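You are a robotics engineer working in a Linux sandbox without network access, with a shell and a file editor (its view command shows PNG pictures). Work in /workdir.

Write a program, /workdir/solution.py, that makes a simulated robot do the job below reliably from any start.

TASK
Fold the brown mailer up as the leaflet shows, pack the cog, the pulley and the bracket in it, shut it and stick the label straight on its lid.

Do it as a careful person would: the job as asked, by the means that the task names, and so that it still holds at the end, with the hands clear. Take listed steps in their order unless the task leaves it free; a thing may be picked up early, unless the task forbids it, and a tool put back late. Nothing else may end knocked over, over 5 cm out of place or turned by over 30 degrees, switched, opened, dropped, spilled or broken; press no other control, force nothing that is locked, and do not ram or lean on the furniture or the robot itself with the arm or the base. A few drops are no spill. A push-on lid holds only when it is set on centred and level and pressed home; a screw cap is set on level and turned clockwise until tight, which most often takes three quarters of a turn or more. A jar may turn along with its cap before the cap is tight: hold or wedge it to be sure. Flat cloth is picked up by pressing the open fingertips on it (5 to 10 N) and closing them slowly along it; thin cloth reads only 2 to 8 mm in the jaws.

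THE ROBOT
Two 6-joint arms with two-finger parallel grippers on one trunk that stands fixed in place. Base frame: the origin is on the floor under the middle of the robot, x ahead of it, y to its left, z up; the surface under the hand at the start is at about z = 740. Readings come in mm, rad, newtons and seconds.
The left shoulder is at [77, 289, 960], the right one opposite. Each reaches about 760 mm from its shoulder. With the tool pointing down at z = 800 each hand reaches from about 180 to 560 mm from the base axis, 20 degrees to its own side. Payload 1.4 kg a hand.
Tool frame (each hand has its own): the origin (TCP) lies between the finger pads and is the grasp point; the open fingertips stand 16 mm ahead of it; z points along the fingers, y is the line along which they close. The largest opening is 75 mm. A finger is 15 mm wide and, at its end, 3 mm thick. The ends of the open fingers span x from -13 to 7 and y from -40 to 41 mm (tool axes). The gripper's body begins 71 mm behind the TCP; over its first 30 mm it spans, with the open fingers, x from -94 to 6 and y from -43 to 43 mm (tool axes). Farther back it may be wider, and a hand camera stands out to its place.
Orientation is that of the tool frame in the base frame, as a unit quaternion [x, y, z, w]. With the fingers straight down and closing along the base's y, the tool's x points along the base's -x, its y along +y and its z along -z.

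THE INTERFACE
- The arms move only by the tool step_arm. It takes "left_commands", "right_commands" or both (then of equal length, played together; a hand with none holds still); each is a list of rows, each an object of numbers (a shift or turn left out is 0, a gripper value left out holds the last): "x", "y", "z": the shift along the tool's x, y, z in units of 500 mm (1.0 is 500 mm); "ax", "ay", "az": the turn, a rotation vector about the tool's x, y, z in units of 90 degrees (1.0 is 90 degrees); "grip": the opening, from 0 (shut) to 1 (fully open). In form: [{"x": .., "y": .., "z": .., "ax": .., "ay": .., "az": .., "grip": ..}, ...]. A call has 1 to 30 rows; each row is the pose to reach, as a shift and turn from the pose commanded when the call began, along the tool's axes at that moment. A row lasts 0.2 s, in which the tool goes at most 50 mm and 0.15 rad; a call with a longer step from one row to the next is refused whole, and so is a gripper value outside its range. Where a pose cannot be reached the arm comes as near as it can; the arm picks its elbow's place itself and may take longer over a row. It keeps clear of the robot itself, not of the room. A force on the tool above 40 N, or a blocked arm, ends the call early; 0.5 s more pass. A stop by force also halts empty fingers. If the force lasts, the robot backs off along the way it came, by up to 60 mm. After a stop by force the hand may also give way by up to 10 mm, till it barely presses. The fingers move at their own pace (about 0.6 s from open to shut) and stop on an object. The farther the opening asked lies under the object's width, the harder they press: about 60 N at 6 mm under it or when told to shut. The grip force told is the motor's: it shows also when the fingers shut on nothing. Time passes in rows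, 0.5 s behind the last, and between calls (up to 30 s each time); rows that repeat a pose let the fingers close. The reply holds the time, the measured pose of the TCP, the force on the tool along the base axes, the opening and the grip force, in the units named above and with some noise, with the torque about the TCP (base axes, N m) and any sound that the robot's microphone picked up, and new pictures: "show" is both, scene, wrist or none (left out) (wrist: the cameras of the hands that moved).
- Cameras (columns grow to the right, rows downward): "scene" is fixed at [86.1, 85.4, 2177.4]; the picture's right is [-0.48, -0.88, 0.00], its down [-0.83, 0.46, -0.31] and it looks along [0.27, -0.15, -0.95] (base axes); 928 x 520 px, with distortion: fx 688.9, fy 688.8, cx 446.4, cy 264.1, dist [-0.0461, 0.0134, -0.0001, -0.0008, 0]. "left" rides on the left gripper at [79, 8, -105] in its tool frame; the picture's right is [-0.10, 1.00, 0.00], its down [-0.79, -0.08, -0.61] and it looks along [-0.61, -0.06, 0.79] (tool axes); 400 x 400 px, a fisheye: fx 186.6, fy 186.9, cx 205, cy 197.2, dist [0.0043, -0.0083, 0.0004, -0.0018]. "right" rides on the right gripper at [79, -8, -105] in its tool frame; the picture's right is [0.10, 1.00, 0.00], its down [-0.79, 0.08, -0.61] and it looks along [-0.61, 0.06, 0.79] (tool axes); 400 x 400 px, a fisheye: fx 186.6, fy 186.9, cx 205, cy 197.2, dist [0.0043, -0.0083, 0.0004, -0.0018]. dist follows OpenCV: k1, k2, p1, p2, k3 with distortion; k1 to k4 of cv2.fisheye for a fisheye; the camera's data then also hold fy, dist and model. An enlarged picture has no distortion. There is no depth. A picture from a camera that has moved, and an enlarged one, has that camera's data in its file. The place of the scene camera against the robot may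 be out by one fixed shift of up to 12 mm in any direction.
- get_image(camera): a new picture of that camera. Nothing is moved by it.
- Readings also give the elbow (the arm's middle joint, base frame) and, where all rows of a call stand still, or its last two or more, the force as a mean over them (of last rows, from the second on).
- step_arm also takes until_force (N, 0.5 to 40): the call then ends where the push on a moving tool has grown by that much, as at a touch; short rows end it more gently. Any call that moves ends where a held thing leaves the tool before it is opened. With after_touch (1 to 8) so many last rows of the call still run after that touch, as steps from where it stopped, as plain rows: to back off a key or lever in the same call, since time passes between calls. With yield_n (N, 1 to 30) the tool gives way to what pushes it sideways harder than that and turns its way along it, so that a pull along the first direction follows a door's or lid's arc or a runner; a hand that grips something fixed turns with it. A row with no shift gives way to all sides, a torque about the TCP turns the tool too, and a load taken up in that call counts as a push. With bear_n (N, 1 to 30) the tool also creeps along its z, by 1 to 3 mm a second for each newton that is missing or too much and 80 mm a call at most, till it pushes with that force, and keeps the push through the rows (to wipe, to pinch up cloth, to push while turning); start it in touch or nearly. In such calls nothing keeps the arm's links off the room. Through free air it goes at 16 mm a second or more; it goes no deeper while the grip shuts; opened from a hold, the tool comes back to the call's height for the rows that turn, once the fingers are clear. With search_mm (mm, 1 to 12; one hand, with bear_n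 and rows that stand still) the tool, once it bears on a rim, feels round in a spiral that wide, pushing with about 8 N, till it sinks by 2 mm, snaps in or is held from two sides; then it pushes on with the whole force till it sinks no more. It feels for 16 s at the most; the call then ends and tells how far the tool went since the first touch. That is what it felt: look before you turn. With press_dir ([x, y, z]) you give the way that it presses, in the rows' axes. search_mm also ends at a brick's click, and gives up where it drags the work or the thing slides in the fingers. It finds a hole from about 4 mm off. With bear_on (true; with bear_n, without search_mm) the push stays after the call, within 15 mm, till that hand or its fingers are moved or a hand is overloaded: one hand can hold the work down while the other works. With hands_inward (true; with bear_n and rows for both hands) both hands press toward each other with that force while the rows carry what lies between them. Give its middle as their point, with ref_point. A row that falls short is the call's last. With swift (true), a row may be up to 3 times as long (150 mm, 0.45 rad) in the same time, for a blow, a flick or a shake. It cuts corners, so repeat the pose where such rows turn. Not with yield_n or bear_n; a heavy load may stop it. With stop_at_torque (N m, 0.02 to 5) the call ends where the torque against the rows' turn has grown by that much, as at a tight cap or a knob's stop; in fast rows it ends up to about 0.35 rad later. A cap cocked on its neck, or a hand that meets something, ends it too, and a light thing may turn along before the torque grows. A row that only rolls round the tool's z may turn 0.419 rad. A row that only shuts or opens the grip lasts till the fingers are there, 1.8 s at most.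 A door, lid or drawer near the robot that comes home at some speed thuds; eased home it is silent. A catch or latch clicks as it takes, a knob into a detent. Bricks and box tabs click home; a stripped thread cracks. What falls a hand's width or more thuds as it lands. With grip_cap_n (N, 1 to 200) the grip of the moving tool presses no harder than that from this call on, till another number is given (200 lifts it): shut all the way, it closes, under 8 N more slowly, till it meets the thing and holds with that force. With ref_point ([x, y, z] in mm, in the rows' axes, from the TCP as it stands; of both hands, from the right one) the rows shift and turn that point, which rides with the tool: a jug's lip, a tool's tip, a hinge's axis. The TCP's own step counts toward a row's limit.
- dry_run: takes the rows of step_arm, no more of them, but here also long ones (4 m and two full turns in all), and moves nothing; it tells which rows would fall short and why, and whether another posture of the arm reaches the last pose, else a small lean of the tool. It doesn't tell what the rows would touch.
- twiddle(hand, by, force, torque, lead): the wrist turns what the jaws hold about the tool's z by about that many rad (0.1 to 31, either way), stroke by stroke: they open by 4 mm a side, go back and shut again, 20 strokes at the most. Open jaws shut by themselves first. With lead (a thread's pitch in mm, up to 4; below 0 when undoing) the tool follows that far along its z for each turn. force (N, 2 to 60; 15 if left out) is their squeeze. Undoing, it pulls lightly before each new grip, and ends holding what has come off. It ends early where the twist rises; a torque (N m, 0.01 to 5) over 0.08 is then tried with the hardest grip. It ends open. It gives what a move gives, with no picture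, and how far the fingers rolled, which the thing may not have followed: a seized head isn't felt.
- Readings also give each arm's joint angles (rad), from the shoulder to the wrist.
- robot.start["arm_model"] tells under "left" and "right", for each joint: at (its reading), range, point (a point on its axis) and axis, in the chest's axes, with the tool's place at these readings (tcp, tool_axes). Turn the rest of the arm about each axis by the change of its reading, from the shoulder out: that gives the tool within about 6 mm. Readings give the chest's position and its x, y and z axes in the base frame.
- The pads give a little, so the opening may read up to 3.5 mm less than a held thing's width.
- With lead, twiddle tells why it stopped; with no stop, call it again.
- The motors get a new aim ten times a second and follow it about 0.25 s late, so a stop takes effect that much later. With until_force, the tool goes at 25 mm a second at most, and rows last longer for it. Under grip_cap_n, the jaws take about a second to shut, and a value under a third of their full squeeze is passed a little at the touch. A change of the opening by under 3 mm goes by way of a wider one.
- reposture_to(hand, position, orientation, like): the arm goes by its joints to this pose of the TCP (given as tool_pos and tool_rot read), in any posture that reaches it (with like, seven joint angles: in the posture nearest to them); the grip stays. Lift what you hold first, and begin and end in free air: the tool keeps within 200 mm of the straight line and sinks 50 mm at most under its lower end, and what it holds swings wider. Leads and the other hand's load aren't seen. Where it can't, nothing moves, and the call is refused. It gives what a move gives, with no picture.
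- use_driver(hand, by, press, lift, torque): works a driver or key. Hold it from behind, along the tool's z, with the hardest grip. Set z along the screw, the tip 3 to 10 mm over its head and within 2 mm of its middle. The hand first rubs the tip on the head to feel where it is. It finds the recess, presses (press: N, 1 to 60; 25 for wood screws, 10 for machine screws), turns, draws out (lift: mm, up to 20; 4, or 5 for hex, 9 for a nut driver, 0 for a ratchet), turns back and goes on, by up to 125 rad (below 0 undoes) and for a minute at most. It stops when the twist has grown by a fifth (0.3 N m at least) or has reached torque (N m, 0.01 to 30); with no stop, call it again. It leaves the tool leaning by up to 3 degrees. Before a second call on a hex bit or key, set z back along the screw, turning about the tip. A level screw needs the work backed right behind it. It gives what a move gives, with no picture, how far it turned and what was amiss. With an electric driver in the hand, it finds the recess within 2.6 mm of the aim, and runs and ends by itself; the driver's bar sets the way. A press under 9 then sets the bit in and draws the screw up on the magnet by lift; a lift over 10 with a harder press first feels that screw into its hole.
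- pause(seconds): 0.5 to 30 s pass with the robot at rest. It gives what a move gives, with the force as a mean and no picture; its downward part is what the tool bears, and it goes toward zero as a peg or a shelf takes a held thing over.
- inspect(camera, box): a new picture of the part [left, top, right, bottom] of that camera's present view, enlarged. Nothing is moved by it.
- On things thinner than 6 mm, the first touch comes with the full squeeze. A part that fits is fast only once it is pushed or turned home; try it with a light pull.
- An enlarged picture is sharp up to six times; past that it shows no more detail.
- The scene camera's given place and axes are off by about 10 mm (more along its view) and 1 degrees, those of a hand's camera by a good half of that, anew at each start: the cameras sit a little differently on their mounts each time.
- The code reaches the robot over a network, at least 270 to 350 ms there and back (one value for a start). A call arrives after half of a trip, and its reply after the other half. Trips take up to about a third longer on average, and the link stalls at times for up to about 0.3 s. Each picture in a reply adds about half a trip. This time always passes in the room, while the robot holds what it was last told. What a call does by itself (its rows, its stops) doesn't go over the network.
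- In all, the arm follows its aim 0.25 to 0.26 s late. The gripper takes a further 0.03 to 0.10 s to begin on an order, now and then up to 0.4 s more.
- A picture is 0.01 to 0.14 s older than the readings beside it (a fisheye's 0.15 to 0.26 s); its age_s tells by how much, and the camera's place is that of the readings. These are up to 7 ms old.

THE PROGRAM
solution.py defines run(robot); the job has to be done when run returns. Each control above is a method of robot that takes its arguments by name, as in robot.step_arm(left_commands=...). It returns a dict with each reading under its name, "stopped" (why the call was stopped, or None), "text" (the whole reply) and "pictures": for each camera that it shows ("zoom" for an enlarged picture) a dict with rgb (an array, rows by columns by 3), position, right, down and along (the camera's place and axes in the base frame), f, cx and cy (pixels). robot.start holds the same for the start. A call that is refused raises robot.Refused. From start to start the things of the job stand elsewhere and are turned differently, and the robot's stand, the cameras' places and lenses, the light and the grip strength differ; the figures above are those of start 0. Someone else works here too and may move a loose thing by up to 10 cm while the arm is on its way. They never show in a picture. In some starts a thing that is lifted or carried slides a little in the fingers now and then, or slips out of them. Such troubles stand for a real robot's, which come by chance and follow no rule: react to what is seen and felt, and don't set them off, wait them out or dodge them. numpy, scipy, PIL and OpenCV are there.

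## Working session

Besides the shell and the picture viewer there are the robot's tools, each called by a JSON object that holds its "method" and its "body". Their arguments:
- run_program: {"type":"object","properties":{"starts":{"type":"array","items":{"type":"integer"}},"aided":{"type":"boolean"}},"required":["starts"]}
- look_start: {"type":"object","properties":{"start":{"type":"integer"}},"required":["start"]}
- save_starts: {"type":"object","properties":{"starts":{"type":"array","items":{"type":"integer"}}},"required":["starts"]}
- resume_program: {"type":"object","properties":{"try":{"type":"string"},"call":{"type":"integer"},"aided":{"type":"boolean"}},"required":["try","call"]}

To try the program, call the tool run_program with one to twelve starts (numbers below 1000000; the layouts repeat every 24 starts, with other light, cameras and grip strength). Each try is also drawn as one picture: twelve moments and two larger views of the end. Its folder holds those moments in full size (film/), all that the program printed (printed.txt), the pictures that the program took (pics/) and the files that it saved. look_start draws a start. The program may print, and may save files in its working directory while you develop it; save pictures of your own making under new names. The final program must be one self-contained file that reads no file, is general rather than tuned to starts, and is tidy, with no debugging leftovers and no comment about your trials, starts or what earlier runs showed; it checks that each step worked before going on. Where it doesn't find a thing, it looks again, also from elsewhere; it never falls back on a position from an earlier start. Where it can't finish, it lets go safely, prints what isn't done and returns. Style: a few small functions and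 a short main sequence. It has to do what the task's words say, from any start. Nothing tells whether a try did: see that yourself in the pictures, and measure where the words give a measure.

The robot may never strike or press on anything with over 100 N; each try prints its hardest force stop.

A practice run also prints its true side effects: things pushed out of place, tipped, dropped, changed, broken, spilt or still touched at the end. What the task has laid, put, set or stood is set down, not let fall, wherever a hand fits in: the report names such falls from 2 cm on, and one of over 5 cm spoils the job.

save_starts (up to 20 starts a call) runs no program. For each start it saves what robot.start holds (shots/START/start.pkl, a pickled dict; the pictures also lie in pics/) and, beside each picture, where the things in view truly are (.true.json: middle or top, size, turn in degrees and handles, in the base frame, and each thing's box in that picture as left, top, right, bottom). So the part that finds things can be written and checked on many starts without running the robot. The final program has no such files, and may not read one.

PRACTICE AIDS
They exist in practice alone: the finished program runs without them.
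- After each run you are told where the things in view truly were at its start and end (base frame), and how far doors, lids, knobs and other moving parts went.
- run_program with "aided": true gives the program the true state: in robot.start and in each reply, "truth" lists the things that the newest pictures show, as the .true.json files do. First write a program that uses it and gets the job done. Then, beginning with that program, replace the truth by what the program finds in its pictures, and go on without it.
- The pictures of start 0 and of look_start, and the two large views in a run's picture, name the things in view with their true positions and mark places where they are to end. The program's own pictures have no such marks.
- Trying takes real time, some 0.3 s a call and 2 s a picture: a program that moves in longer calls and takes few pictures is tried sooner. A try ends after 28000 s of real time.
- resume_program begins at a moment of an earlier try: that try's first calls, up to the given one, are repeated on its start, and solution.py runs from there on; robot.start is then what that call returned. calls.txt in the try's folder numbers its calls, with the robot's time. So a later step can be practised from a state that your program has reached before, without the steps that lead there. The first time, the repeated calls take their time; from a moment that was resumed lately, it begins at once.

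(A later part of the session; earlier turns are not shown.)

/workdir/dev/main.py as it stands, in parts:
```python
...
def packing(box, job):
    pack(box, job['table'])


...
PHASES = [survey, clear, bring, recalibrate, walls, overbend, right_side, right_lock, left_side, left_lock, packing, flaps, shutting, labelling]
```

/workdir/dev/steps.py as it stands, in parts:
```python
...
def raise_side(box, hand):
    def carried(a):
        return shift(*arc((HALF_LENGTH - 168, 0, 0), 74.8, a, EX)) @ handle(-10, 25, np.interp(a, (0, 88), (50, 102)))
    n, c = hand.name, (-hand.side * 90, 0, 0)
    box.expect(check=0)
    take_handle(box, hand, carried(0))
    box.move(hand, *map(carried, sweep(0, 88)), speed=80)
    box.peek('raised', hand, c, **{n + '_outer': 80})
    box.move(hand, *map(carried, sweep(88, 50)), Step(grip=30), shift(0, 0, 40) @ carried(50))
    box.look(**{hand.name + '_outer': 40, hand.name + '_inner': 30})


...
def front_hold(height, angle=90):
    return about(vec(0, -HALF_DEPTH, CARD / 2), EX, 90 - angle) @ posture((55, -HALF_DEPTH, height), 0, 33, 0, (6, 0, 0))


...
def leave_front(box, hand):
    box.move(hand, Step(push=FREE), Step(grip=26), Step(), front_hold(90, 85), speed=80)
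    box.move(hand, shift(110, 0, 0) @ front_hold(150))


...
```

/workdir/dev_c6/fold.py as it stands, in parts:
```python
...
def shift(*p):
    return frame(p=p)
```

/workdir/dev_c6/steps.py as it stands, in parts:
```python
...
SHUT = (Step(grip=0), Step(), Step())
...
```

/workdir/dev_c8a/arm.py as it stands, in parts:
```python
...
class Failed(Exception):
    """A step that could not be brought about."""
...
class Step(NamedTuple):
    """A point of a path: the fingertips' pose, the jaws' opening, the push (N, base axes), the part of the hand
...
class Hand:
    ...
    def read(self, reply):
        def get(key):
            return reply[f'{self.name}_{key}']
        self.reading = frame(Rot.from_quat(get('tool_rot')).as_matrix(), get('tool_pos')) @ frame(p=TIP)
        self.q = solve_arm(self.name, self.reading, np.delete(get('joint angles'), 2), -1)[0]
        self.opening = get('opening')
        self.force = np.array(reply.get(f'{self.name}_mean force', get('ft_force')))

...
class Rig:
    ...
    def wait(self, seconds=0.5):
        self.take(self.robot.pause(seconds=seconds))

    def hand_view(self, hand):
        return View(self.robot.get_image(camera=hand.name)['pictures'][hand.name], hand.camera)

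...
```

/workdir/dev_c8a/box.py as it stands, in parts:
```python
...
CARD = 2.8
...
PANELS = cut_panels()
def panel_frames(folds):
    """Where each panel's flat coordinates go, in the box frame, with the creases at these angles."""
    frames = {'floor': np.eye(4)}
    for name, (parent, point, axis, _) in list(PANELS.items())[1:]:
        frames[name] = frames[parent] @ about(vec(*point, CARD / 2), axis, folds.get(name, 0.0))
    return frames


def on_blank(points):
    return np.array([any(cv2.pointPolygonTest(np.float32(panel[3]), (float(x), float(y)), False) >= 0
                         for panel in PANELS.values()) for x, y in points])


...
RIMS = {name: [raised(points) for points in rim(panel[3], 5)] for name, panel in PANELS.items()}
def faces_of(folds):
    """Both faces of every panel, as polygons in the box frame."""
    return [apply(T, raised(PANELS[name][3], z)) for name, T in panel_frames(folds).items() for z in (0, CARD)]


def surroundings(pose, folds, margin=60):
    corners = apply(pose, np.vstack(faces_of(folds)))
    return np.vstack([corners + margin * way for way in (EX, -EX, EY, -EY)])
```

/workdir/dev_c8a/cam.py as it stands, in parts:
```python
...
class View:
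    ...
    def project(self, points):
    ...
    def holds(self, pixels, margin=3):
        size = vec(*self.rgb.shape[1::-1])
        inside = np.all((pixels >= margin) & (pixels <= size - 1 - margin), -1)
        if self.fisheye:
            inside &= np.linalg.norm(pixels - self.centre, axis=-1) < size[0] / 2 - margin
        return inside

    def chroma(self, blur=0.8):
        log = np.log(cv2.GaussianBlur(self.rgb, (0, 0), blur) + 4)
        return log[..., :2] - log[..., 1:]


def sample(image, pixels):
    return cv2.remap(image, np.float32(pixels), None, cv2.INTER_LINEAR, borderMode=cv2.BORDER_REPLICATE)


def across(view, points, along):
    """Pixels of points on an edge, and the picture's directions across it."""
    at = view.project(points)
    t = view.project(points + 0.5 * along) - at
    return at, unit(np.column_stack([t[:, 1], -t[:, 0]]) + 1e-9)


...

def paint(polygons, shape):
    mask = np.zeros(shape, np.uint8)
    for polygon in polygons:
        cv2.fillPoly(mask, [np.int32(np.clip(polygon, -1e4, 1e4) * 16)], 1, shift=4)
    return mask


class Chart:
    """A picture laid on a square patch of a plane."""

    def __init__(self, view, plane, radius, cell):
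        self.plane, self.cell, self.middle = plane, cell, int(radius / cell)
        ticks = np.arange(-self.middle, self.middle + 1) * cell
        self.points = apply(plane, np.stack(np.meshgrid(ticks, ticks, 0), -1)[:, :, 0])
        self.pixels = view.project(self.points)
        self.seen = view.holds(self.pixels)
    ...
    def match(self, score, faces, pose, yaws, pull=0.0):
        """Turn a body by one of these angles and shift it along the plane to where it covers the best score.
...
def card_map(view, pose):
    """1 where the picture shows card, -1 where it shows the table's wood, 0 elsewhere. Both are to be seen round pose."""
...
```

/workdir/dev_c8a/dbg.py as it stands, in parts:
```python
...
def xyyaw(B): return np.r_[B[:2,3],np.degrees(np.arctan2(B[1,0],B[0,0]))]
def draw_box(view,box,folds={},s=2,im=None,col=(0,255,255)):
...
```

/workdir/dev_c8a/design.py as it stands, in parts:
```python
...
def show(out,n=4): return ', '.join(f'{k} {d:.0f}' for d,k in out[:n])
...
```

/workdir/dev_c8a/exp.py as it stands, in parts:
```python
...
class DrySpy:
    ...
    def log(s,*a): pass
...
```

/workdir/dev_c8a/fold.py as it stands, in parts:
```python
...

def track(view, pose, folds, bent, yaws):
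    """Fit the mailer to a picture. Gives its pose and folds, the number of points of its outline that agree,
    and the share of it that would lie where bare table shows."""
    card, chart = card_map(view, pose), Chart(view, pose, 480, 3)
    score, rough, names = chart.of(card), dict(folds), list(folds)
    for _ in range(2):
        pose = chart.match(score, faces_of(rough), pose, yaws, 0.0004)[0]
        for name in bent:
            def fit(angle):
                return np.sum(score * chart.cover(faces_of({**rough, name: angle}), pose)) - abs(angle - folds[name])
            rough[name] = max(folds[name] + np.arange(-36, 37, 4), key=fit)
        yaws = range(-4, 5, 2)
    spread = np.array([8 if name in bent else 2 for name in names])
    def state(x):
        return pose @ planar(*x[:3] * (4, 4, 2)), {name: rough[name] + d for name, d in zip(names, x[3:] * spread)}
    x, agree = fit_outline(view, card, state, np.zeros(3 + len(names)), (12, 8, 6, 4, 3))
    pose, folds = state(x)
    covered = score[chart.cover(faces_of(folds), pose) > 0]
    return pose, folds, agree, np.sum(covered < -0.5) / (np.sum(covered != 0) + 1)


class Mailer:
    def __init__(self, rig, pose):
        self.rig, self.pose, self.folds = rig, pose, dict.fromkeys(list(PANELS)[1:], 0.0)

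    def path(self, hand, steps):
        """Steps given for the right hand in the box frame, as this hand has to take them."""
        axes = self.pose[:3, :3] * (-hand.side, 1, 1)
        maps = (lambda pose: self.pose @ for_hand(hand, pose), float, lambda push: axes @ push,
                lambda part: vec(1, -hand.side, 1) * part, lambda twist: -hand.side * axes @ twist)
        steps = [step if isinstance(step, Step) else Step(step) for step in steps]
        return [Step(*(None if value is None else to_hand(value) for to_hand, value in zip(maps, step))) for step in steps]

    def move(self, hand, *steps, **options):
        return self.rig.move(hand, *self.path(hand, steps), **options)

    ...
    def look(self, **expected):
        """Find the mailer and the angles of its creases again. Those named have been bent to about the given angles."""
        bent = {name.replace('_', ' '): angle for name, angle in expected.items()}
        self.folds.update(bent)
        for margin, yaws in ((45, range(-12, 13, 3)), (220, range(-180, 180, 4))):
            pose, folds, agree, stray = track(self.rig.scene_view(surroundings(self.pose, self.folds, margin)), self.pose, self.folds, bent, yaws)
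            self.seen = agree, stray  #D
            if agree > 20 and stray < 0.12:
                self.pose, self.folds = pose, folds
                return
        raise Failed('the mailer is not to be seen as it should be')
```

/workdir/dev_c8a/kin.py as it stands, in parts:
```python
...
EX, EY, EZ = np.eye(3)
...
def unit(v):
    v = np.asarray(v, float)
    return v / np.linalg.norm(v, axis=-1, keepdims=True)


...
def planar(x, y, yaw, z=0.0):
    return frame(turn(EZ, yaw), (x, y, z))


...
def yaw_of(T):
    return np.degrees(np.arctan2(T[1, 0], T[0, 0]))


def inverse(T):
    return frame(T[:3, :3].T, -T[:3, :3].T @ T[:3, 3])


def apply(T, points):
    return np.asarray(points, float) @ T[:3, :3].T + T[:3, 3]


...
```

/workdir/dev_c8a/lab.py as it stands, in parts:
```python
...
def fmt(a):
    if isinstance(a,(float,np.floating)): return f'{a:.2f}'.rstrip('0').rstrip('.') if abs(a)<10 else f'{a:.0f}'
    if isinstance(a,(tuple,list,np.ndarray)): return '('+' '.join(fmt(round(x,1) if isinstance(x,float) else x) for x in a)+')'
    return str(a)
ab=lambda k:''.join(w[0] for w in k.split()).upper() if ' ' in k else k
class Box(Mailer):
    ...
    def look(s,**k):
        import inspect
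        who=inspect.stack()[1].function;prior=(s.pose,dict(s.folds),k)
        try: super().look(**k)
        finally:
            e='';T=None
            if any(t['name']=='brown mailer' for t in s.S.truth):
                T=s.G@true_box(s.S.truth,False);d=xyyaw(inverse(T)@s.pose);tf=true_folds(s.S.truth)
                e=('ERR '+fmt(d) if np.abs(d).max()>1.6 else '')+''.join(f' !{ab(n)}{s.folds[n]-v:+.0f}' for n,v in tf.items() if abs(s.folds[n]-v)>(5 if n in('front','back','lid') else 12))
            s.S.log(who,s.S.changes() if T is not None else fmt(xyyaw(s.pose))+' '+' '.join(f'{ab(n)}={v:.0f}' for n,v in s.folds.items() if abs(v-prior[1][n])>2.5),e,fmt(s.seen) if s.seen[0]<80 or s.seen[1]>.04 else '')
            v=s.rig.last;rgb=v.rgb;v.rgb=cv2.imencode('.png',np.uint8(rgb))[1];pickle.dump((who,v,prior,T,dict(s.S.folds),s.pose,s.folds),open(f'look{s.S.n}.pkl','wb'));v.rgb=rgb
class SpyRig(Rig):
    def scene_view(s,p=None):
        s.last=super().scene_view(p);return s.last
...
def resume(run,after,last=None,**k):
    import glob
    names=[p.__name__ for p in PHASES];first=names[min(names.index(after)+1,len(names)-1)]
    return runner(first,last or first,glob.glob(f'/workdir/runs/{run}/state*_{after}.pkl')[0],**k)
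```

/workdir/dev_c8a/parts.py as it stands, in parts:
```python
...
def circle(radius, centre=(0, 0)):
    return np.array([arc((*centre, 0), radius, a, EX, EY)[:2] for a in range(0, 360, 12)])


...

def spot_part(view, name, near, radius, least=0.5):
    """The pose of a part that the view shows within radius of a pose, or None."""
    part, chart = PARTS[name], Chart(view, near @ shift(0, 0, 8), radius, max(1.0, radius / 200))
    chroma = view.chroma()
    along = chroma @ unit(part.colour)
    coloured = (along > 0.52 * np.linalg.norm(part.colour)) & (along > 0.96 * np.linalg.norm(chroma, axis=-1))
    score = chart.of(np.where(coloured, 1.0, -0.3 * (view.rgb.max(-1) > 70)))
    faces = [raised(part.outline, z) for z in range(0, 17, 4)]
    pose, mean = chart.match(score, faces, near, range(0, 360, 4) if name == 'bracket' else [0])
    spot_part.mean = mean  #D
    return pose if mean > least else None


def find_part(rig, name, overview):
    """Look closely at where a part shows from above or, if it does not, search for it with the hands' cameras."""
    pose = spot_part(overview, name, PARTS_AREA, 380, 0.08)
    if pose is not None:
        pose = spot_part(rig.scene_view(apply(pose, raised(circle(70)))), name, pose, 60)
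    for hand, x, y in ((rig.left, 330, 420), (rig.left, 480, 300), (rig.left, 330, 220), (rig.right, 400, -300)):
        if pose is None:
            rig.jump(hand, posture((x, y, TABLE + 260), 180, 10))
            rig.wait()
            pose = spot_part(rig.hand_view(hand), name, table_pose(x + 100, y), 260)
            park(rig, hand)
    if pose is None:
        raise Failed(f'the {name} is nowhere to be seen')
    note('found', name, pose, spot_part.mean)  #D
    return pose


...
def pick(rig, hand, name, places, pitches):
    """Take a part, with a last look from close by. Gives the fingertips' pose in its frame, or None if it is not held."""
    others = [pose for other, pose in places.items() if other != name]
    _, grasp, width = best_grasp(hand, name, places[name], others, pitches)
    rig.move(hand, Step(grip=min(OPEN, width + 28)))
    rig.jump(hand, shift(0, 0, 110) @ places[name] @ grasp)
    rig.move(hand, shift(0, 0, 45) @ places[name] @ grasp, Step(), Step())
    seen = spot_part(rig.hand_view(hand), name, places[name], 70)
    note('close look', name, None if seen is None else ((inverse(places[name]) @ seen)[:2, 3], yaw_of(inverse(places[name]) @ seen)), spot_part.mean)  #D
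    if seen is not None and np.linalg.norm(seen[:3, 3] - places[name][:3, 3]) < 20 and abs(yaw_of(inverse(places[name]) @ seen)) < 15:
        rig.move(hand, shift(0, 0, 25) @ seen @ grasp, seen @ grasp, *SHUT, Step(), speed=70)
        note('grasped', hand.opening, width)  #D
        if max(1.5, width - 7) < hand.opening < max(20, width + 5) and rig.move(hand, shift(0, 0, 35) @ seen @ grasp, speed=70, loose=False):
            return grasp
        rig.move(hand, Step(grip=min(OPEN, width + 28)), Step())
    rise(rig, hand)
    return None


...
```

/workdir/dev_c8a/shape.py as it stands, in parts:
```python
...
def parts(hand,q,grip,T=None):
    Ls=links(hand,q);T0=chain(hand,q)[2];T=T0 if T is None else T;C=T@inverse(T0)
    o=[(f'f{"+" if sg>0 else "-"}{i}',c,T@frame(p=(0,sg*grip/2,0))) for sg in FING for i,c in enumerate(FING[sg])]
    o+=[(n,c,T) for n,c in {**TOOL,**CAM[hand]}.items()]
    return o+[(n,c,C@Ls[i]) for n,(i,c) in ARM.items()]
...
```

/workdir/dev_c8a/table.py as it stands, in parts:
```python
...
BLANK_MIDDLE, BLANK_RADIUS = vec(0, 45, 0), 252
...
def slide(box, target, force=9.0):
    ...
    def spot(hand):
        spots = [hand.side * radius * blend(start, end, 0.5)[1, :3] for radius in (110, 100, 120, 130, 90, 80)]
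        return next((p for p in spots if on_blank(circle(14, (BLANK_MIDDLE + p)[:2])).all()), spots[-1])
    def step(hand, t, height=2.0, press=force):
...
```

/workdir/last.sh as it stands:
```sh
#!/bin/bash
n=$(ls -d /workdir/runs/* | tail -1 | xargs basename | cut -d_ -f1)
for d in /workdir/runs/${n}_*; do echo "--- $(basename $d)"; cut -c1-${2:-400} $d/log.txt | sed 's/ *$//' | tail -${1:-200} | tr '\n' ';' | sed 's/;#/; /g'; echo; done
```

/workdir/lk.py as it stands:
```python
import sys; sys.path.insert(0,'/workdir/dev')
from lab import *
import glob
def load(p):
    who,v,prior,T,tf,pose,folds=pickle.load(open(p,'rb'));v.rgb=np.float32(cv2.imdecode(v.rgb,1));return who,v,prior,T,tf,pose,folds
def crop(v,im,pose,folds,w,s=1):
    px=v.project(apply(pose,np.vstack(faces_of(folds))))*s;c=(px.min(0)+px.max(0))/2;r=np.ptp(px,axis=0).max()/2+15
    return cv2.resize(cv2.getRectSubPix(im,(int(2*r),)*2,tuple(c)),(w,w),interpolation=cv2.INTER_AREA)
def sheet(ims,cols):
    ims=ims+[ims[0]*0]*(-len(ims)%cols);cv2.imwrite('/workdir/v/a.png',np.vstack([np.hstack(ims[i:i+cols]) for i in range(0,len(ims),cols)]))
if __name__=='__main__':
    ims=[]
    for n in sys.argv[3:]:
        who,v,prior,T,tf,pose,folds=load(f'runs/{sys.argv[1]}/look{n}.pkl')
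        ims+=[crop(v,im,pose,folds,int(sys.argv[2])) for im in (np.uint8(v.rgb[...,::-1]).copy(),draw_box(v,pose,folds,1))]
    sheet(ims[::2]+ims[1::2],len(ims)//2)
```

View /workdir/v/a.png

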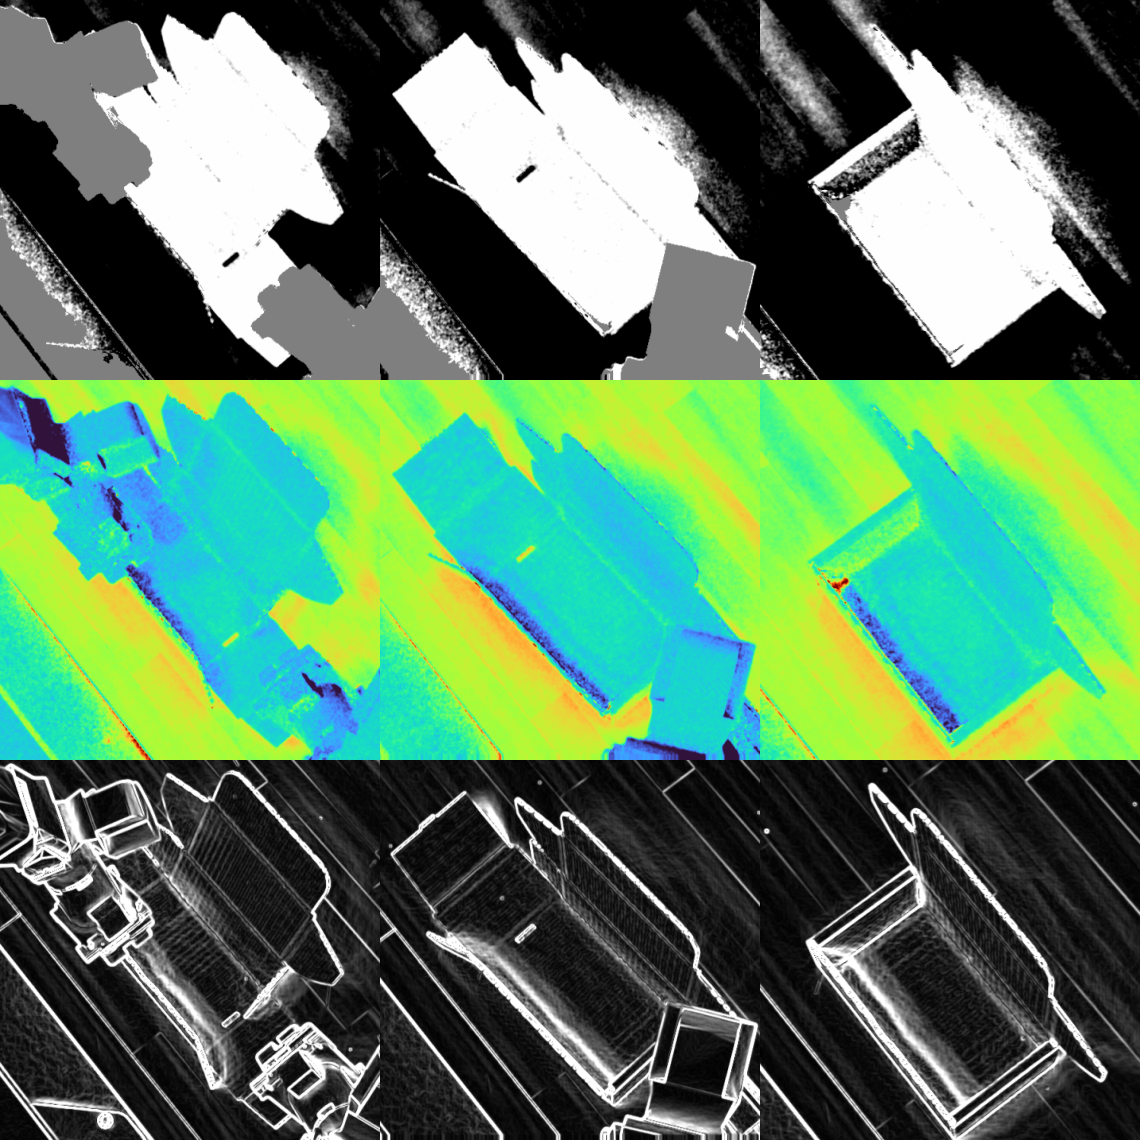

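```bash
cd /workdir; python - <<'E'
s=open('dev/box.py').read()
s=s.replace('''def on_blank(points):
    return np.array([any(cv2.pointPolygonTest(np.float32(panel[3]), (float(x), float(y)), False) >= 0
                         for panel in PANELS.values()) for x, y in points])
''','''def paint(polygons, shape):
    mask = np.zeros(shape, np.uint8)
    for polygon in polygons:
        cv2.fillPoly(mask, [np.int32(np.clip(polygon, -1e4, 1e4) * 16)], 1, shift=4)
    return mask


PANEL_MAP = np.max([(i + 1) * paint([2 * panel[3] + 600], (1200, 1200)) for i, panel in enumerate(PANELS.values())], 0)


def panel_at(points):
    """The number of the panel at each point of the flat blank, or -1 beside it."""
    cells = np.clip(np.rint(2 * points + 600), 0, 1199).astype(int)
    return PANEL_MAP[cells[:, 1], cells[:, 0]].astype(int) - 1
''')
open('dev/box.py','w').write(s)
s=open('dev/cam.py').read()
a=s.index('def paint');b=s.index('class Chart');s=s[:a]+s[b:]
open('dev/cam.py','w').write(s)
s=open('dev/table.py').read()
s=s.replace("on_blank(circle(14, (BLANK_MIDDLE + p)[:2])).all()","panel_at(circle(14, (BLANK_MIDDLE + p)[:2])).min() >= 0")
open('dev/table.py','w').write(s)
s=open('dev/fold.py').read()
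a=s.index('def track');b=s.index('class Mailer')
s=s[:a]+'''def folded(panels, points, folds):
    frames = np.array(list(panel_frames(folds).values()))[panels]
    return np.einsum('nij,nj->ni', frames[:, :3, :3], points) + frames[:, :3, 3]


def visible_edges(eye, folds):
    """Points on the cut edges and sharp creases that an eye (box frame) sees: their panels, and their places and
    directions on the flat blank."""
    names, edges = list(PANELS) + ['nothing'], []
    for i, (name, (points, outward)) in enumerate(RIMS.items()):
        creases = {PANELS[name][0]: name, **{child: child for child in folds if PANELS[child][0] == name}}
        sharp = [abs(folds.get(creases.get(names[j]), 90)) > 45 for j in panel_at(points + outward)]
        edges += [(np.full(sum(sharp), i), points[sharp] + z * EZ, np.cross(EZ, outward[sharp])) for z in (0, CARD)]
    panels, points, along = map(np.concatenate, zip(*edges))
    places, seen = folded(panels, points, folds), np.ones(len(points), bool)
    for i, T in enumerate(panel_frames(folds).values()):
        start = apply(inverse(T), places)
        rays = unit(apply(inverse(T), eye) - start)
        for z in (0, CARD):
            way = (z - start[:, 2:]) / rays[:, 2:]
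            seen &= (way[:, 0] < 2) | (panel_at(start + way * rays) != i)
    return panels[seen], points[seen], along[seen]


def edge_strengths(view, at, normals, reach):
    """How like an edge the picture is at each half pixel along these lines, and where the grey arms hide them."""
    lines = at[:, None] + normals[:, None] * np.arange(-reach, reach + 0.1, 0.5)[:, None]
    light = np.log(cv2.GaussianBlur(view.rgb, (0, 0), 0.7) + 25)
    profiles = sum(sample(light, lines + d * normals[:, None, ::-1] * (1, -1)) for d in range(-3, 4)) / 7
    change = np.linalg.norm(np.gradient(profiles, axis=1), axis=2)
    change -= cv2.morphologyEx(change, cv2.MORPH_OPEN, np.ones((1, 13)))
    grey = cv2.morphologyEx(np.uint8(view.chroma().sum(-1) < 0.25), cv2.MORPH_OPEN, np.ones((4, 4)))
    hidden = sample(np.float32(cv2.dilate(grey, np.ones((9, 9)))), lines) + ~view.holds(lines) > 0.5
    return ~hidden * change ** 2 / (change ** 2 + 0.025 ** 2), hidden


def climb(strengths, slopes, x, tries):
    """The change of x (in standard deviations) that shifts most edge points, at these slopes, onto strong places."""
    random, rows, middle = np.random.default_rng(0), np.arange(len(slopes)), strengths.shape[1] // 2
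    steps = np.vstack([0 * x, random.normal(size=(tries - 1, len(x))) - x])
    ways = np.vstack([np.eye(len(x)), np.linalg.svd(slopes, full_matrices=False)[2]])
    for span, blur in ((2.5, 5), (1.5, 3), (0.4, 1.5)):
        near = np.max([np.roll(strengths, d, 1) * np.exp(-0.5 * (d / blur) ** 2) for d in range(-12, 13)], 0)
        for way in ways:
            options = steps[:, None] + span * np.linspace(-1, 1, 15)[:, None] * np.abs(np.linspace(-1, 1, 15))[:, None] * way
            cells = np.clip(2 * options @ slopes.T + middle + 0.5, 0, 2 * middle).astype(int)
            scores = near[rows, cells].sum(-1) - 1.2 * np.sum((x + options) ** 2, -1)
            steps = options[np.arange(tries), scores.argmax(1)]
    return steps[scores.max(1).argmax()]


def track(view, pose, folds, spread):
    """Fit the mailer's edges to a picture, each fold within about its spread. Gives its pose and folds,
    and the share of its edges that then show."""
    def state(x):
        return pose @ planar(*x[:3] * (6, 6, 3)), {name: folds[name] + d * spread[name] for name, d in zip(folds, x[3:])}
    def places(x, points):
        return apply(state(x)[0], folded(panels, points, state(x)[1]))
    x = np.zeros(3 + len(folds))
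    for tries in (16, 6, 1, 0):
        panels, points, along = visible_edges(apply(inverse(state(x)[0]), view.pose[:3, 3]), state(x)[1])
        at, normals = across(view, places(x, points), places(x, points + along) - places(x, points))
        strengths, hidden = edge_strengths(view, at, normals, 50)
        if tries:
            slopes = [np.sum((view.project(places(x + 0.1 * d, points)) - at) * normals, 1) / 0.1 for d in np.eye(len(x))]
            x = x + climb(strengths, np.column_stack(slopes), x, tries)
    return *state(x), np.sum(strengths[:, 97:104].max(1) > 0.4) / (np.sum(~hidden[:, 100]) + 20)


'''+s[b:]
open('dev/fold.py','w').write(s)
E
cat > t37.py <<'E'
from lk import *
from multiprocessing import Pool
import time
def one(p):
    who,v,prior,T,tf,pose,folds=load(p);rs=np.random.default_rng(int(re.findall(r'look(\d+)',p)[0]))
    bent={k.replace('_',' '):a for k,a in prior[2].items()}
    f0={k:tf.get(k,0)+rs.normal()*2 for k in folds};f0.update(bent)
    sp={k:12 if k in bent else 4 for k in f0}
    t=time.time();P,F,a=track(v,T@planar(*rs.normal(size=3)*(6,6,3)),f0,sp);t=time.time()-t
    d=xyyaw(inverse(T)@P)
    return f"{p[5:8]}/{re.findall(r'look(\d+)',p)[0]} {who[:9]} {fmt(d)} {a:.2f}"+''.join(f' {ab(n)}{F[n]-x:+.0f}' for n,x in tf.items() if abs(F[n]-x)>(3 if n in('front','back','lid') else 9)),crop(v,draw_box(v,P,F,1),P,F,380),t
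ps=sorted(sum((glob.glob(f'runs/{r}*/look*.pkl') for r in sys.argv[1].split()),[]))
R=Pool(2).map(one,ps);print('; '.join(r[0] for r in R),max(r[2] for r in R))
sheet([r[1] for r in R if len(sys.argv)<3 or r[0].split()[0][4:] in sys.argv[2:]][:12],4)
E
python t37.py "079 084"
```

```text
079/209 walls (0.3 -0.1 -0.1) 0.77; 079/222 start_wal (-0.3 -0.1 0.1) 0.75; 079/253 start_wal (-0.8 0.5 0.1) 0.90 back-6 front-4; 079/255 walls (-0.2 -0.1 0.1) 0.93 back-7; 079/259 overbend_ (0.6 -0.8 0.3) 0.92; 079/265 overbend_ (1.4 -0.5 0.2) 0.91; 079/280 overbend_ (-0.1 -0.3 0) 0.78 back+69; 079/284 overbend (0.9 10 0.2) 0.51 front+10; 084/288 x (0.4 -0.2 0.3) 0.94; 084/291 make_side (-0.1 0.1 0.1) 0.92; 084/299 fold_ear (-0.2 0.9 -0.2) 0.93; 084/307 fold_ear (0.3 0.3 -0.3) 0.93; 084/313 raise_sid (0.8 0.7 0) 0.92 RO-45; 084/323 lock_side (0.9 -0.5 0) 0.90; 084/335 right_loc (0.8 -0.5 0.4) 0.93; 084/338 make_side (0.6 0.4 0) 0.93; 084/346 fold_ear (0.2 0.5 0.3) 0.90; 084/354 fold_ear (0.8 0.3 0.2) 0.90; 084/360 raise_sid (0.4 -0.1 0.1) 0.92 LO-44; 084/369 lock_side (0.4 0.4 -0.3) 0.87; 084/387 left_lock (0.1 0.3 0.2) 0.89 0.9903252124786377
```

```bash
cd /workdir; python - <<'E'
s=open('dev/fold.py').read()
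a=s.index('def edge_strengths');b=s.index('def climb')
s=s[:a]+s[b:]
a=s.index('def track');b=s.index('class Mailer')
s=s[:a]+'''class Tracker:
    """Fits the mailer's edges to one picture."""

    def __init__(self, view):
        self.view, self.light = view, np.log(cv2.GaussianBlur(view.rgb, (0, 0), 0.7) + 25)
        grey = cv2.morphologyEx(np.uint8(view.chroma().sum(-1) < 0.25), cv2.MORPH_OPEN, np.ones((4, 4)))
        self.arms = np.float32(cv2.dilate(grey, np.ones((9, 9))))

    def profiles(self, pose, folds, reach):
        """The edge points that should show, the picture's direction across each, how like an edge the picture is at
        each half pixel that way, and which points no arm hides."""
        panels, points, along = visible_edges(apply(inverse(pose), self.view.pose[:3, 3]), folds)
        places, ahead = (apply(pose, folded(panels, p, folds)) for p in (points, points + along))
        at, normals = across(self.view, places, ahead - places)
        lines = at[:, None] + normals[:, None] * np.arange(-reach, reach + 0.1, 0.5)[:, None]
        light = sum(sample(self.light, lines + d * normals[:, None, ::-1] * (1, -1)) for d in range(-3, 4)) / 7
        change = np.linalg.norm(np.gradient(light, axis=1), axis=2)
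        change -= cv2.morphologyEx(change, cv2.MORPH_OPEN, np.ones((1, 13)))
        clear = (sample(self.arms, lines) < 0.5) & self.view.holds(lines)
        return panels, points, normals, clear * change ** 2 / (change ** 2 + 0.025 ** 2), clear[:, 2 * reach]

    def evidence(self, pose, folds):
        """How many edge points show where they should, and how many are missing."""
        *_, strengths, clear = self.profiles(pose, folds, 7)
        shown = strengths[:, 10:19].max(1) > 0.4
        return vec(np.sum(clear & shown), np.sum(clear & ~shown))

    def fit(self, pose, folds, bent):
        def state(x):
            return pose @ planar(*x[:3] * (6, 6, 3)), {name: folds[name] + d * (10 if name in bent else 4) for name, d in zip(folds, x[3:])}
        def pixels(x):
            at, angles = state(x)
            return self.view.project(apply(at, folded(panels, points, angles)))
        x = np.zeros(3 + len(folds))
        for tries in (12, 4, 1):
            panels, points, normals, strengths, _ = self.profiles(*state(x), 50)
            moves = np.array([pixels(x + 0.1 * d) for d in np.eye(len(x))]) - pixels(x)
            x = x + climb(strengths, np.sum(moves * normals, -1).T / 0.1, x, tries)
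        return state(x)

    def find(self, pose, folds, bent):
        """The pose and folds that fit best, where the bent creases may be far from the given angles.
        Also gives the share of edge points that then show."""
        expected = folds
        pose, folds = self.fit(pose, folds, bent)
        for name in bent:
            def rating(angle):
                return self.evidence(pose, {**folds, name: angle}) @ (1, -1) - abs(angle - expected[name]) / 6
            angle = max(folds[name] + np.arange(-90, 41, 5 if 'ear' in name else 3), key=rating)
            if abs(angle - folds[name]) > 8:
                pose, folds = self.fit(pose, {**folds, name: angle}, bent)
        shown, missing = self.evidence(pose, folds)
        return pose, folds, shown / (shown + missing + 15)


'''+s[b:]
a=s.index("        self.folds.update(bent)")
s=s[:a]+'''        self.folds.update(bent)
        fits = [Tracker(self.rig.scene_view(surroundings(self.pose, self.folds, 40))).find(self.pose, self.folds, bent)]
        if fits[0][2] < 0.68:
            view = self.rig.scene_view(surroundings(self.pose, self.folds, 130))
            chart = Chart(view, self.pose, 480, 3)
            rough = chart.match(chart.of(card_map(view, self.pose)), faces_of(self.folds), self.pose, range(-48, 49, 3), 0.0002)[0]
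            fits.append(Tracker(self.rig.scene_view(surroundings(rough, self.folds, 40))).find(rough, self.folds, bent))
        self.pose, self.folds, share = max(fits, key=lambda fit: fit[2])
        self.seen = share  #D
        if share < 0.55:
            raise Failed('the mailer is not to be seen as it should be')
'''
open('dev/fold.py','w').write(s)
s=open('dev/lab.py').read()
s=s.replace("fmt(s.seen) if s.seen[0]<80 or s.seen[1]>.04 else ''","fmt(s.seen) if s.seen<.75 else ''")
open('dev/lab.py','w').write(s)
s=open('t37.py').read()
s=s.replace("track(v,T@planar(*rs.normal(size=3)*(6,6,3)),f0,sp)","Tracker(v).find(T@planar(*rs.normal(size=3)*(6,6,3)),f0,bent)")
open('t37.py','w').write(s)
E
python t37.py "077 079 081 084"
```

```text
077/103 bring_bla (-1.1 0.6 -0.6) 0.87; 077/108 bring_bla (0 1.2 -0.2) 0.76 lid+3 front+4; 077/113 bring_bla (-0.5 1.3 -0.2) 0.74; 077/118 bring_bla (-0.4 1.3 -0.4) 0.73; 077/86 bring_bla (-0.1 0.5 0.1) 0.86 lid+4; 077/93 bring_bla (-0.8 -0.5 -0.2) 0.83 lid+3; 077/98 bring_bla (-0.6 -0.3 -0.3) 0.81 lid+3; 079/209 walls (0.6 -0.1 -0) 0.77; 079/222 start_wal (-0.7 0 0.1) 0.76 RI+38; 079/253 start_wal (-0.8 0.3 0.1) 0.93 back-7 front-4; 079/255 walls (-0.1 -0 0.1) 0.94 back-8; 079/259 overbend_ (0.6 -0.8 0.3) 0.93; 079/265 overbend_ (1.3 -0.4 0.2) 0.91; 079/280 overbend_ (0.6 -0.4 -0) 0.95; 079/284 overbend (0.9 10 0.2) 0.53 front+10; 081/259 overbend_ (0.3 -0.5 -0.1) 0.92; 081/265 overbend_ (0.4 -0.6 -0.1) 0.92 RFE-17; 081/280 overbend_ (0.4 0.5 0) 0.96 back-65; 081/283 overbend (-0.2 0.1 0.1) 0.65 lid+5; 081/286 overbend (1.1 -0.3 0.2) 0.95; 081/292 fold_ear (1 0.4 0.2) 0.95; 081/298 fold_ear (0.1 0.5 -0) 0.95; 081/303 square_wa (-0 0.7 0) 0.96; 081/307 square_wa (0.4 -1.4 0.2) 0.92; 081/312 raise_sid (0.3 0.1 -0.1) 0.90 RO-19 RI+11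; 081/319 lock_side (0.5 0.5 0.3) 0.92; 081/331 lock_side (-0.7 -0.2 0.1) 0.92; 081/334 right_loc (-2.3 24 -1.8) 0.54 lid-5 back-4; 081/340 fold_ear (-10 9.9 -1) 0.54 lid-6 back-11 LBE+40 front+20; 081/346 fold_ear (0.8 6.4 0.3) 0.82 lid-7 back-9 front+4 LI-10; 081/351 square_wa (2.1 6.9 -0.1) 0.80 lid-9 back-8 front+4; 081/355 square_wa (0.6 6.2 0.2) 0.54 back-6 front+4; 081/360 raise_sid (0.1 5.2 0.4) 0.74 lid-6 back-8 front+4 LO+52 LI-14; 084/288 x (0.4 -0.2 0.3) 0.95; 084/291 make_side (0.3 -0.1 0.3) 0.94; 084/299 fold_ear (-0.5 0.7 -0.2) 0.95; 084/307 fold_ear (0.1 0.1 -0.2) 0.95; 084/313 raise_sid (0.4 0.2 -0) 0.81 RO+13 LFE-10; 084/323 lock_side (0.9 -0.6 -0.1) 0.91; 084/335 right_loc (0.4 -0.4 0.3) 0.94; 084/338 make_side (0.5 0.3 -0) 0.95; 084/346 fold_ear (0.2 0.5 0.3) 0.92; 084/354 fold_ear (0.9 -0 0.2) 0.91; 084/360 raise_sid (0.7 0.1 0.2) 0.93 LO-44; 084/369 lock_side (0.4 0.4 -0.3) 0.91; 084/387 left_lock (0.3 0.4 0.3) 0.93 3.6846911907196045
```

```bash
cd /workdir; python - <<'E'
s=open('dev/fold.py').read()
s=s.replace("""        grey = cv2.morphologyEx(np.uint8(view.chroma().sum(-1) < 0.25), cv2""","""        warmth = view.chroma().sum(-1)
        grey = cv2.morphologyEx(np.uint8(warmth < 0.45 * np.percentile(warmth, 70)), cv2""")
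open('dev/fold.py','w').write(s)
s=open('dev/parts.py').read()
s=s.replace("def spot_part(view, name, near, radius, least=0.5):","def spot_part(view, name, near, radius, least=0.5, swing=180):")
s=s.replace("range(0, 360, 4) if name == 'bracket' else [0]","range(-swing, swing + 1, 4) if name == 'bracket' else [0]")
s=s.replace("""    rig.move(hand, shift(0, 0, 45) @ places[name] @ grasp, Step(), Step())
    seen = spot_part(rig.hand_view(hand), name, places[name], 70)
""","""    rig.wait()
    seen = spot_part(rig.hand_view(hand), name, places[name], 70, swing=12)
""")
s=s.replace(" < 20 and abs(yaw_of(inverse(places[name]) @ seen)) < 15:"," < 20:")
s=s.replace("rig.move(hand, shift(0, 0, 25) @ seen @ grasp, seen @ grasp, *SHUT, Step(), speed=70)","rig.move(hand, shift(0, 0, 25) @ seen @ grasp, shift(0, 0, 8) @ seen @ grasp, seen @ grasp, Step(), *SHUT, Step(), speed=100)")
open('dev/parts.py','w').write(s)
s=open('dev/steps.py').read()
s=s.replace("box.look(**{hand.name + '_outer': 40, hand.name + '_inner': 30})","box.look(**{hand.name + '_outer': 40})")
s=s.replace("box.move(hand, Step(push=FREE), Step(grip=26), Step(), front_hold(90, 85), speed=80)","box.move(hand, Step(push=FREE), Step(grip=26), Step(), shift(25, 0, 0) @ front_hold(90, 85), speed=80)")
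open('dev/steps.py','w').write(s)
E
cat > solution.py <<'E'
import sys; sys.path.insert(0,'/workdir/dev')
from lab import *
def x(box,job):
    box.folds.update(front=88,back=89,lid=0,tuck=0);packing(box,job)
PHASES[10]=x;x.__name__='packing'
run=resume('084_start3','left_lock',last='labelling',peek=('flaps','shutting'))
E
```

```text
(no output)
```

{"method": "resume_program", "body": {"try": "084_start3", "call": 387, "aided": true}}

```text
start 3: the program ran to its end; ended at 971 s after 134 calls; force stops 0; side effects: none; picture: runs/085_start3/film.png
truly, at the start (base frame, mm): brown mailer middle [515.0, 59.0, 741.0], turned 132.0 degrees; cog middle [479.0, 294.0, 748.0], turned 91.0 degrees; brown mailer inside top [512.0, 56.0, 743.0], turned 132.0 degrees; pulley middle [322.0, 489.0, 748.0], turned 100.0 degrees; bracket middle [592.0, 302.0, 748.0], turned 154.0 degrees; label middle [358.0, -309.0, 815.0], turned -75.0 degrees; brown mailer right lid wing middle [318.0, 24.0, 741.0], turned to 0.0 degrees (shut 90.0, open 0.0); brown mailer tuck flap middle [330.0, -109.0, 741.0], turned to -0.0 degrees (shut 90.0, open 0.0); brown mailer lid middle [390.0, -55.0, 741.0], turned to -0.0 degrees (shut 90.0, open 0.0); brown mailer right inner wall middle [380.0, 208.0, 741.0], turned to -0.0 degrees (shut 90.0, open 0.0); brown mailer right back ear middle [377.0, 86.0, 741.0], turned to 0.0 degrees (shut 90.0, open 0.0); brown mailer right wall top middle [404.0, 181.0, 741.0], turned to -0.0 degrees (shut 90.0, open 0.0); brown mailer back wall middle [452.0, 1.0, 741.0], turned to -0.0 degrees (shut 90.0, open 0.0); brown mailer right outer wall middle [429.0, 153.0, 741.0], turned to -0.0 degrees (shut 90.0, open 0.0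); brown mailer left lid wing middle [462.0, -134.0, 741.0], turned to 0.0 degrees (shut 90.0, open 0.0); brown mailer right front ear middle [501.0, 199.0, 741.0], turned to -0.0 degrees (shut 90.0, open 0.0)
truly, at the end (base frame, mm): brown mailer middle [358.0, 124.0, 741.0], turned -80.0 degrees; cog middle [365.0, 67.0, 751.0], turned 93.0 degrees; pulley middle [356.0, 124.0, 751.0], turned 65.0 degrees; bracket middle [358.0, 184.0, 751.0], turned -72.0 degrees; label middle [358.0, -309.0, 815.0], turned -75.0 degrees; label feeder middle [399.0, -298.0, 777.0], turned -75.0 degrees; brown mailer left lid wing middle [359.0, 233.0, 849.0], turned to -6.4 degrees (shut 90.0, open 0.0); brown mailer left outer wall middle [341.0, 216.0, 776.0], turned to 89.6 degrees (shut 90.0, open 0.0); brown mailer left inner wall middle [343.0, 209.0, 776.0], turned to 85.7 degrees (shut 90.0, open 0.0)
truly, parts that move: brown mailer right lid wing turns from 90 (shut) to 0 (open) degrees: 0 at the start, -12.4 to 2 on the way, -6.3 at the end; brown mailer tuck flap turns from 90 (shut) to 0 (open) degrees: -0 at the start, -0 to 151.4 on the way, 84.7 at the end; brown mailer lid turns from 90 (shut) to 0 (open) degrees: -0 at the start, -0.6 to 65.5 on the way, 40 at the end; brown mailer right inner wall turns from 90 (shut) to 0 (open) degrees: -0 at the start, -0 to 112.8 on the way, 85.2 at the end; brown mailer right back ear turns from 90 (shut) to 0 (open) degrees: 0 at the start, -19.4 to 151.4 on the way, 89.5 at the end; brown mailer right wall top turns from 90 (shut) to 0 (open) degrees: -0 at the start, -0 to 94.9 on the way, 94.8 at the end; brown mailer back wall turns from 90 (shut) to 0 (open) degrees: -0 at the start, -0 to 91.1 on the way,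 91.1 at the end; brown mailer right outer wall turns from 90 (shut) to 0 (open) degrees: -0 at the start, -0 to 89.9 on the way, 89.6 at the end
```

```bash
cd /workdir; ./last.sh
```

```text
--- 085_start3
#388 pack; 392 found pulley (0.2 -3.7) 0.94; 396 close look cog ((-2 2) 0) 0.83; 397 grasped 41 43; 405 pack; 406 packed? cog (51 11) 0.86; 407 pack; 410 found pulley (0.2 -3.7) 0.94; 414 close look bracket ((-5 -5) 0) 0.55; 415 grasped 43 44; 423 pack LI=87 X=384; 424 packed? bracket (-56 22) 0.84; 425 pack; 427 found pulley (0.2 -3.7) 0.94; 431 close look pulley ((-1 3) 0) 0.85; 432 grasped 37 39; 440 pack; 441 packed? pulley (-0 13) 0.94; 441 == packing 128s; 444 flaps LT=92; 446 left hand OOR: row 1 (row 1: the arm would meet the robot's body; short by 12.0 mm and 0.0 rad); 447 flaps; 450  . tuck 40 18 180 | 39 15 176 | F 0 -0 5 | 2.0 X=409 lid=9 tuck=67; 452  . tuck 40 2 151 | 40 3 146 | F -1 -0 3 | 18.5 Y=91 lid=14 tuck=90; 454  . tuck 40 4 140 | 42 5 135 | F -0 -1 4 | 26.3 tuck=101; 456 fold_tuck X=407 Y=88 lid=1 tuck=53; 459  . wing 104 42 114 | 104 43 115 | F 0 -1 0 | 57.6 RW=2 X=388 Y=110 yaw=-101; 461  . wing 59 46 114 | 59 44 113 | F 1 -1 -1 | 57.6 X=385 Y=113 back=91 yaw=-104; 463  . wing 44 53 114 | 44 53 114 | F 1 -2 0 | 10.6; 465 fold_wing  ERR (2.3 2.5 0.3) !RW+53 !lid+6; 470 right hand OOR: row 1 (row 1: the arm would meet the robot's body; short by 11.0 mm and 0.017 rad); 471 flaps   !RW+55 !lid+10; 474  . wing 104 42 114 | 104 44 115 | F 0 1 -0 | 58.3 LW=2 X=360 Y=98 yaw=-92; 476  . wing 59 46 114 | 58 45 115 | F -0 -1 0 | 58.3 X=356 Y=96 yaw=-90; 478  . wing 44 53 114 | 43 51 114 | F -1 -2 0 | 10.6; 480 fold_wing   !lid+15 !RW+56; 484 flaps   !RW+56; 484 == flaps 255s; 487 shutting RW=1 X=358 Y=109 yaw=-85  !RW+58 !back-11 !lid+20; 490  . (0, -15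, 60, 2, 12) 10 38 187 | 12 38 185 | F 0 1 1 | 59.9 tuck=69; 492  . (0, 5, 60, 3, 12) 10 38 167 | 11 36 165 | F 0 -1 4 | 59.9 tuck=96; 494  . (0, 22, 54, 4, 8) 10 37 150 | 13 34 147 | F 0 -2 4 | 54.5 lid=4 tuck=120; 496  . (0, 28, 44, 3) 10 34 144 | 12 32 141 | F 0 1 1 | 43.7 Z=3 tilt=3 tuck=125; 498  . (20, 30, 41, 2, 0, 1.5) 10 7 134 | 11 11 135 | F 0 2 2 | 41.4 X=356 Z=1 lid=12 tilt=1 tuck=128; 500  . (45, 32, 39, 1, 0, 2.5) 10 -15 112 | 10 -10 118 | F 1 0 3 | 37.3 X=353 lid=33 tuck=132; 502  . (66, 34, 38, 0, 0, 3) 10 -26 88 | 8 -22 93 | F 2 1 5 | 36.7 LW=-4 RI=90 RT=89 RW=-8 lid=55 tuck=133; 504  . (76, 34, 38, 0, 0, 3.3) 10 -29 77 | 8 -25 82 | F 0 -1 6 | 36.9 LT=94 RI=87 RT=92 RW=-12 Y=107 lid=66 tuck=131; 506  . (76, 14, 44, -1.5, 0, 2.5) 10 -51 80 | 7 -52 81 | F -0 1 3 | 42.8 RW=-11 X=328 Y=105 tuck=124; 507 STOP row 13 (left hand): the held thing left the tool; 509  . squeezed 20 -38 74 | 3 -13 100 | F -0 2 7 | 17.8 LW=-7 RI=85 RT=94 RW=-7 X=372 lid=61 tuck=145; 521 shutting LI=86 X=358 Y=124 lid=40 tuck=85 yaw=-80 ERR (13 -10 0.4) 0.37; 521 FAIL main:127 shutting lab:23 look fold:145 look arm.Failed: the mailer is not to be seen as it should be;
```

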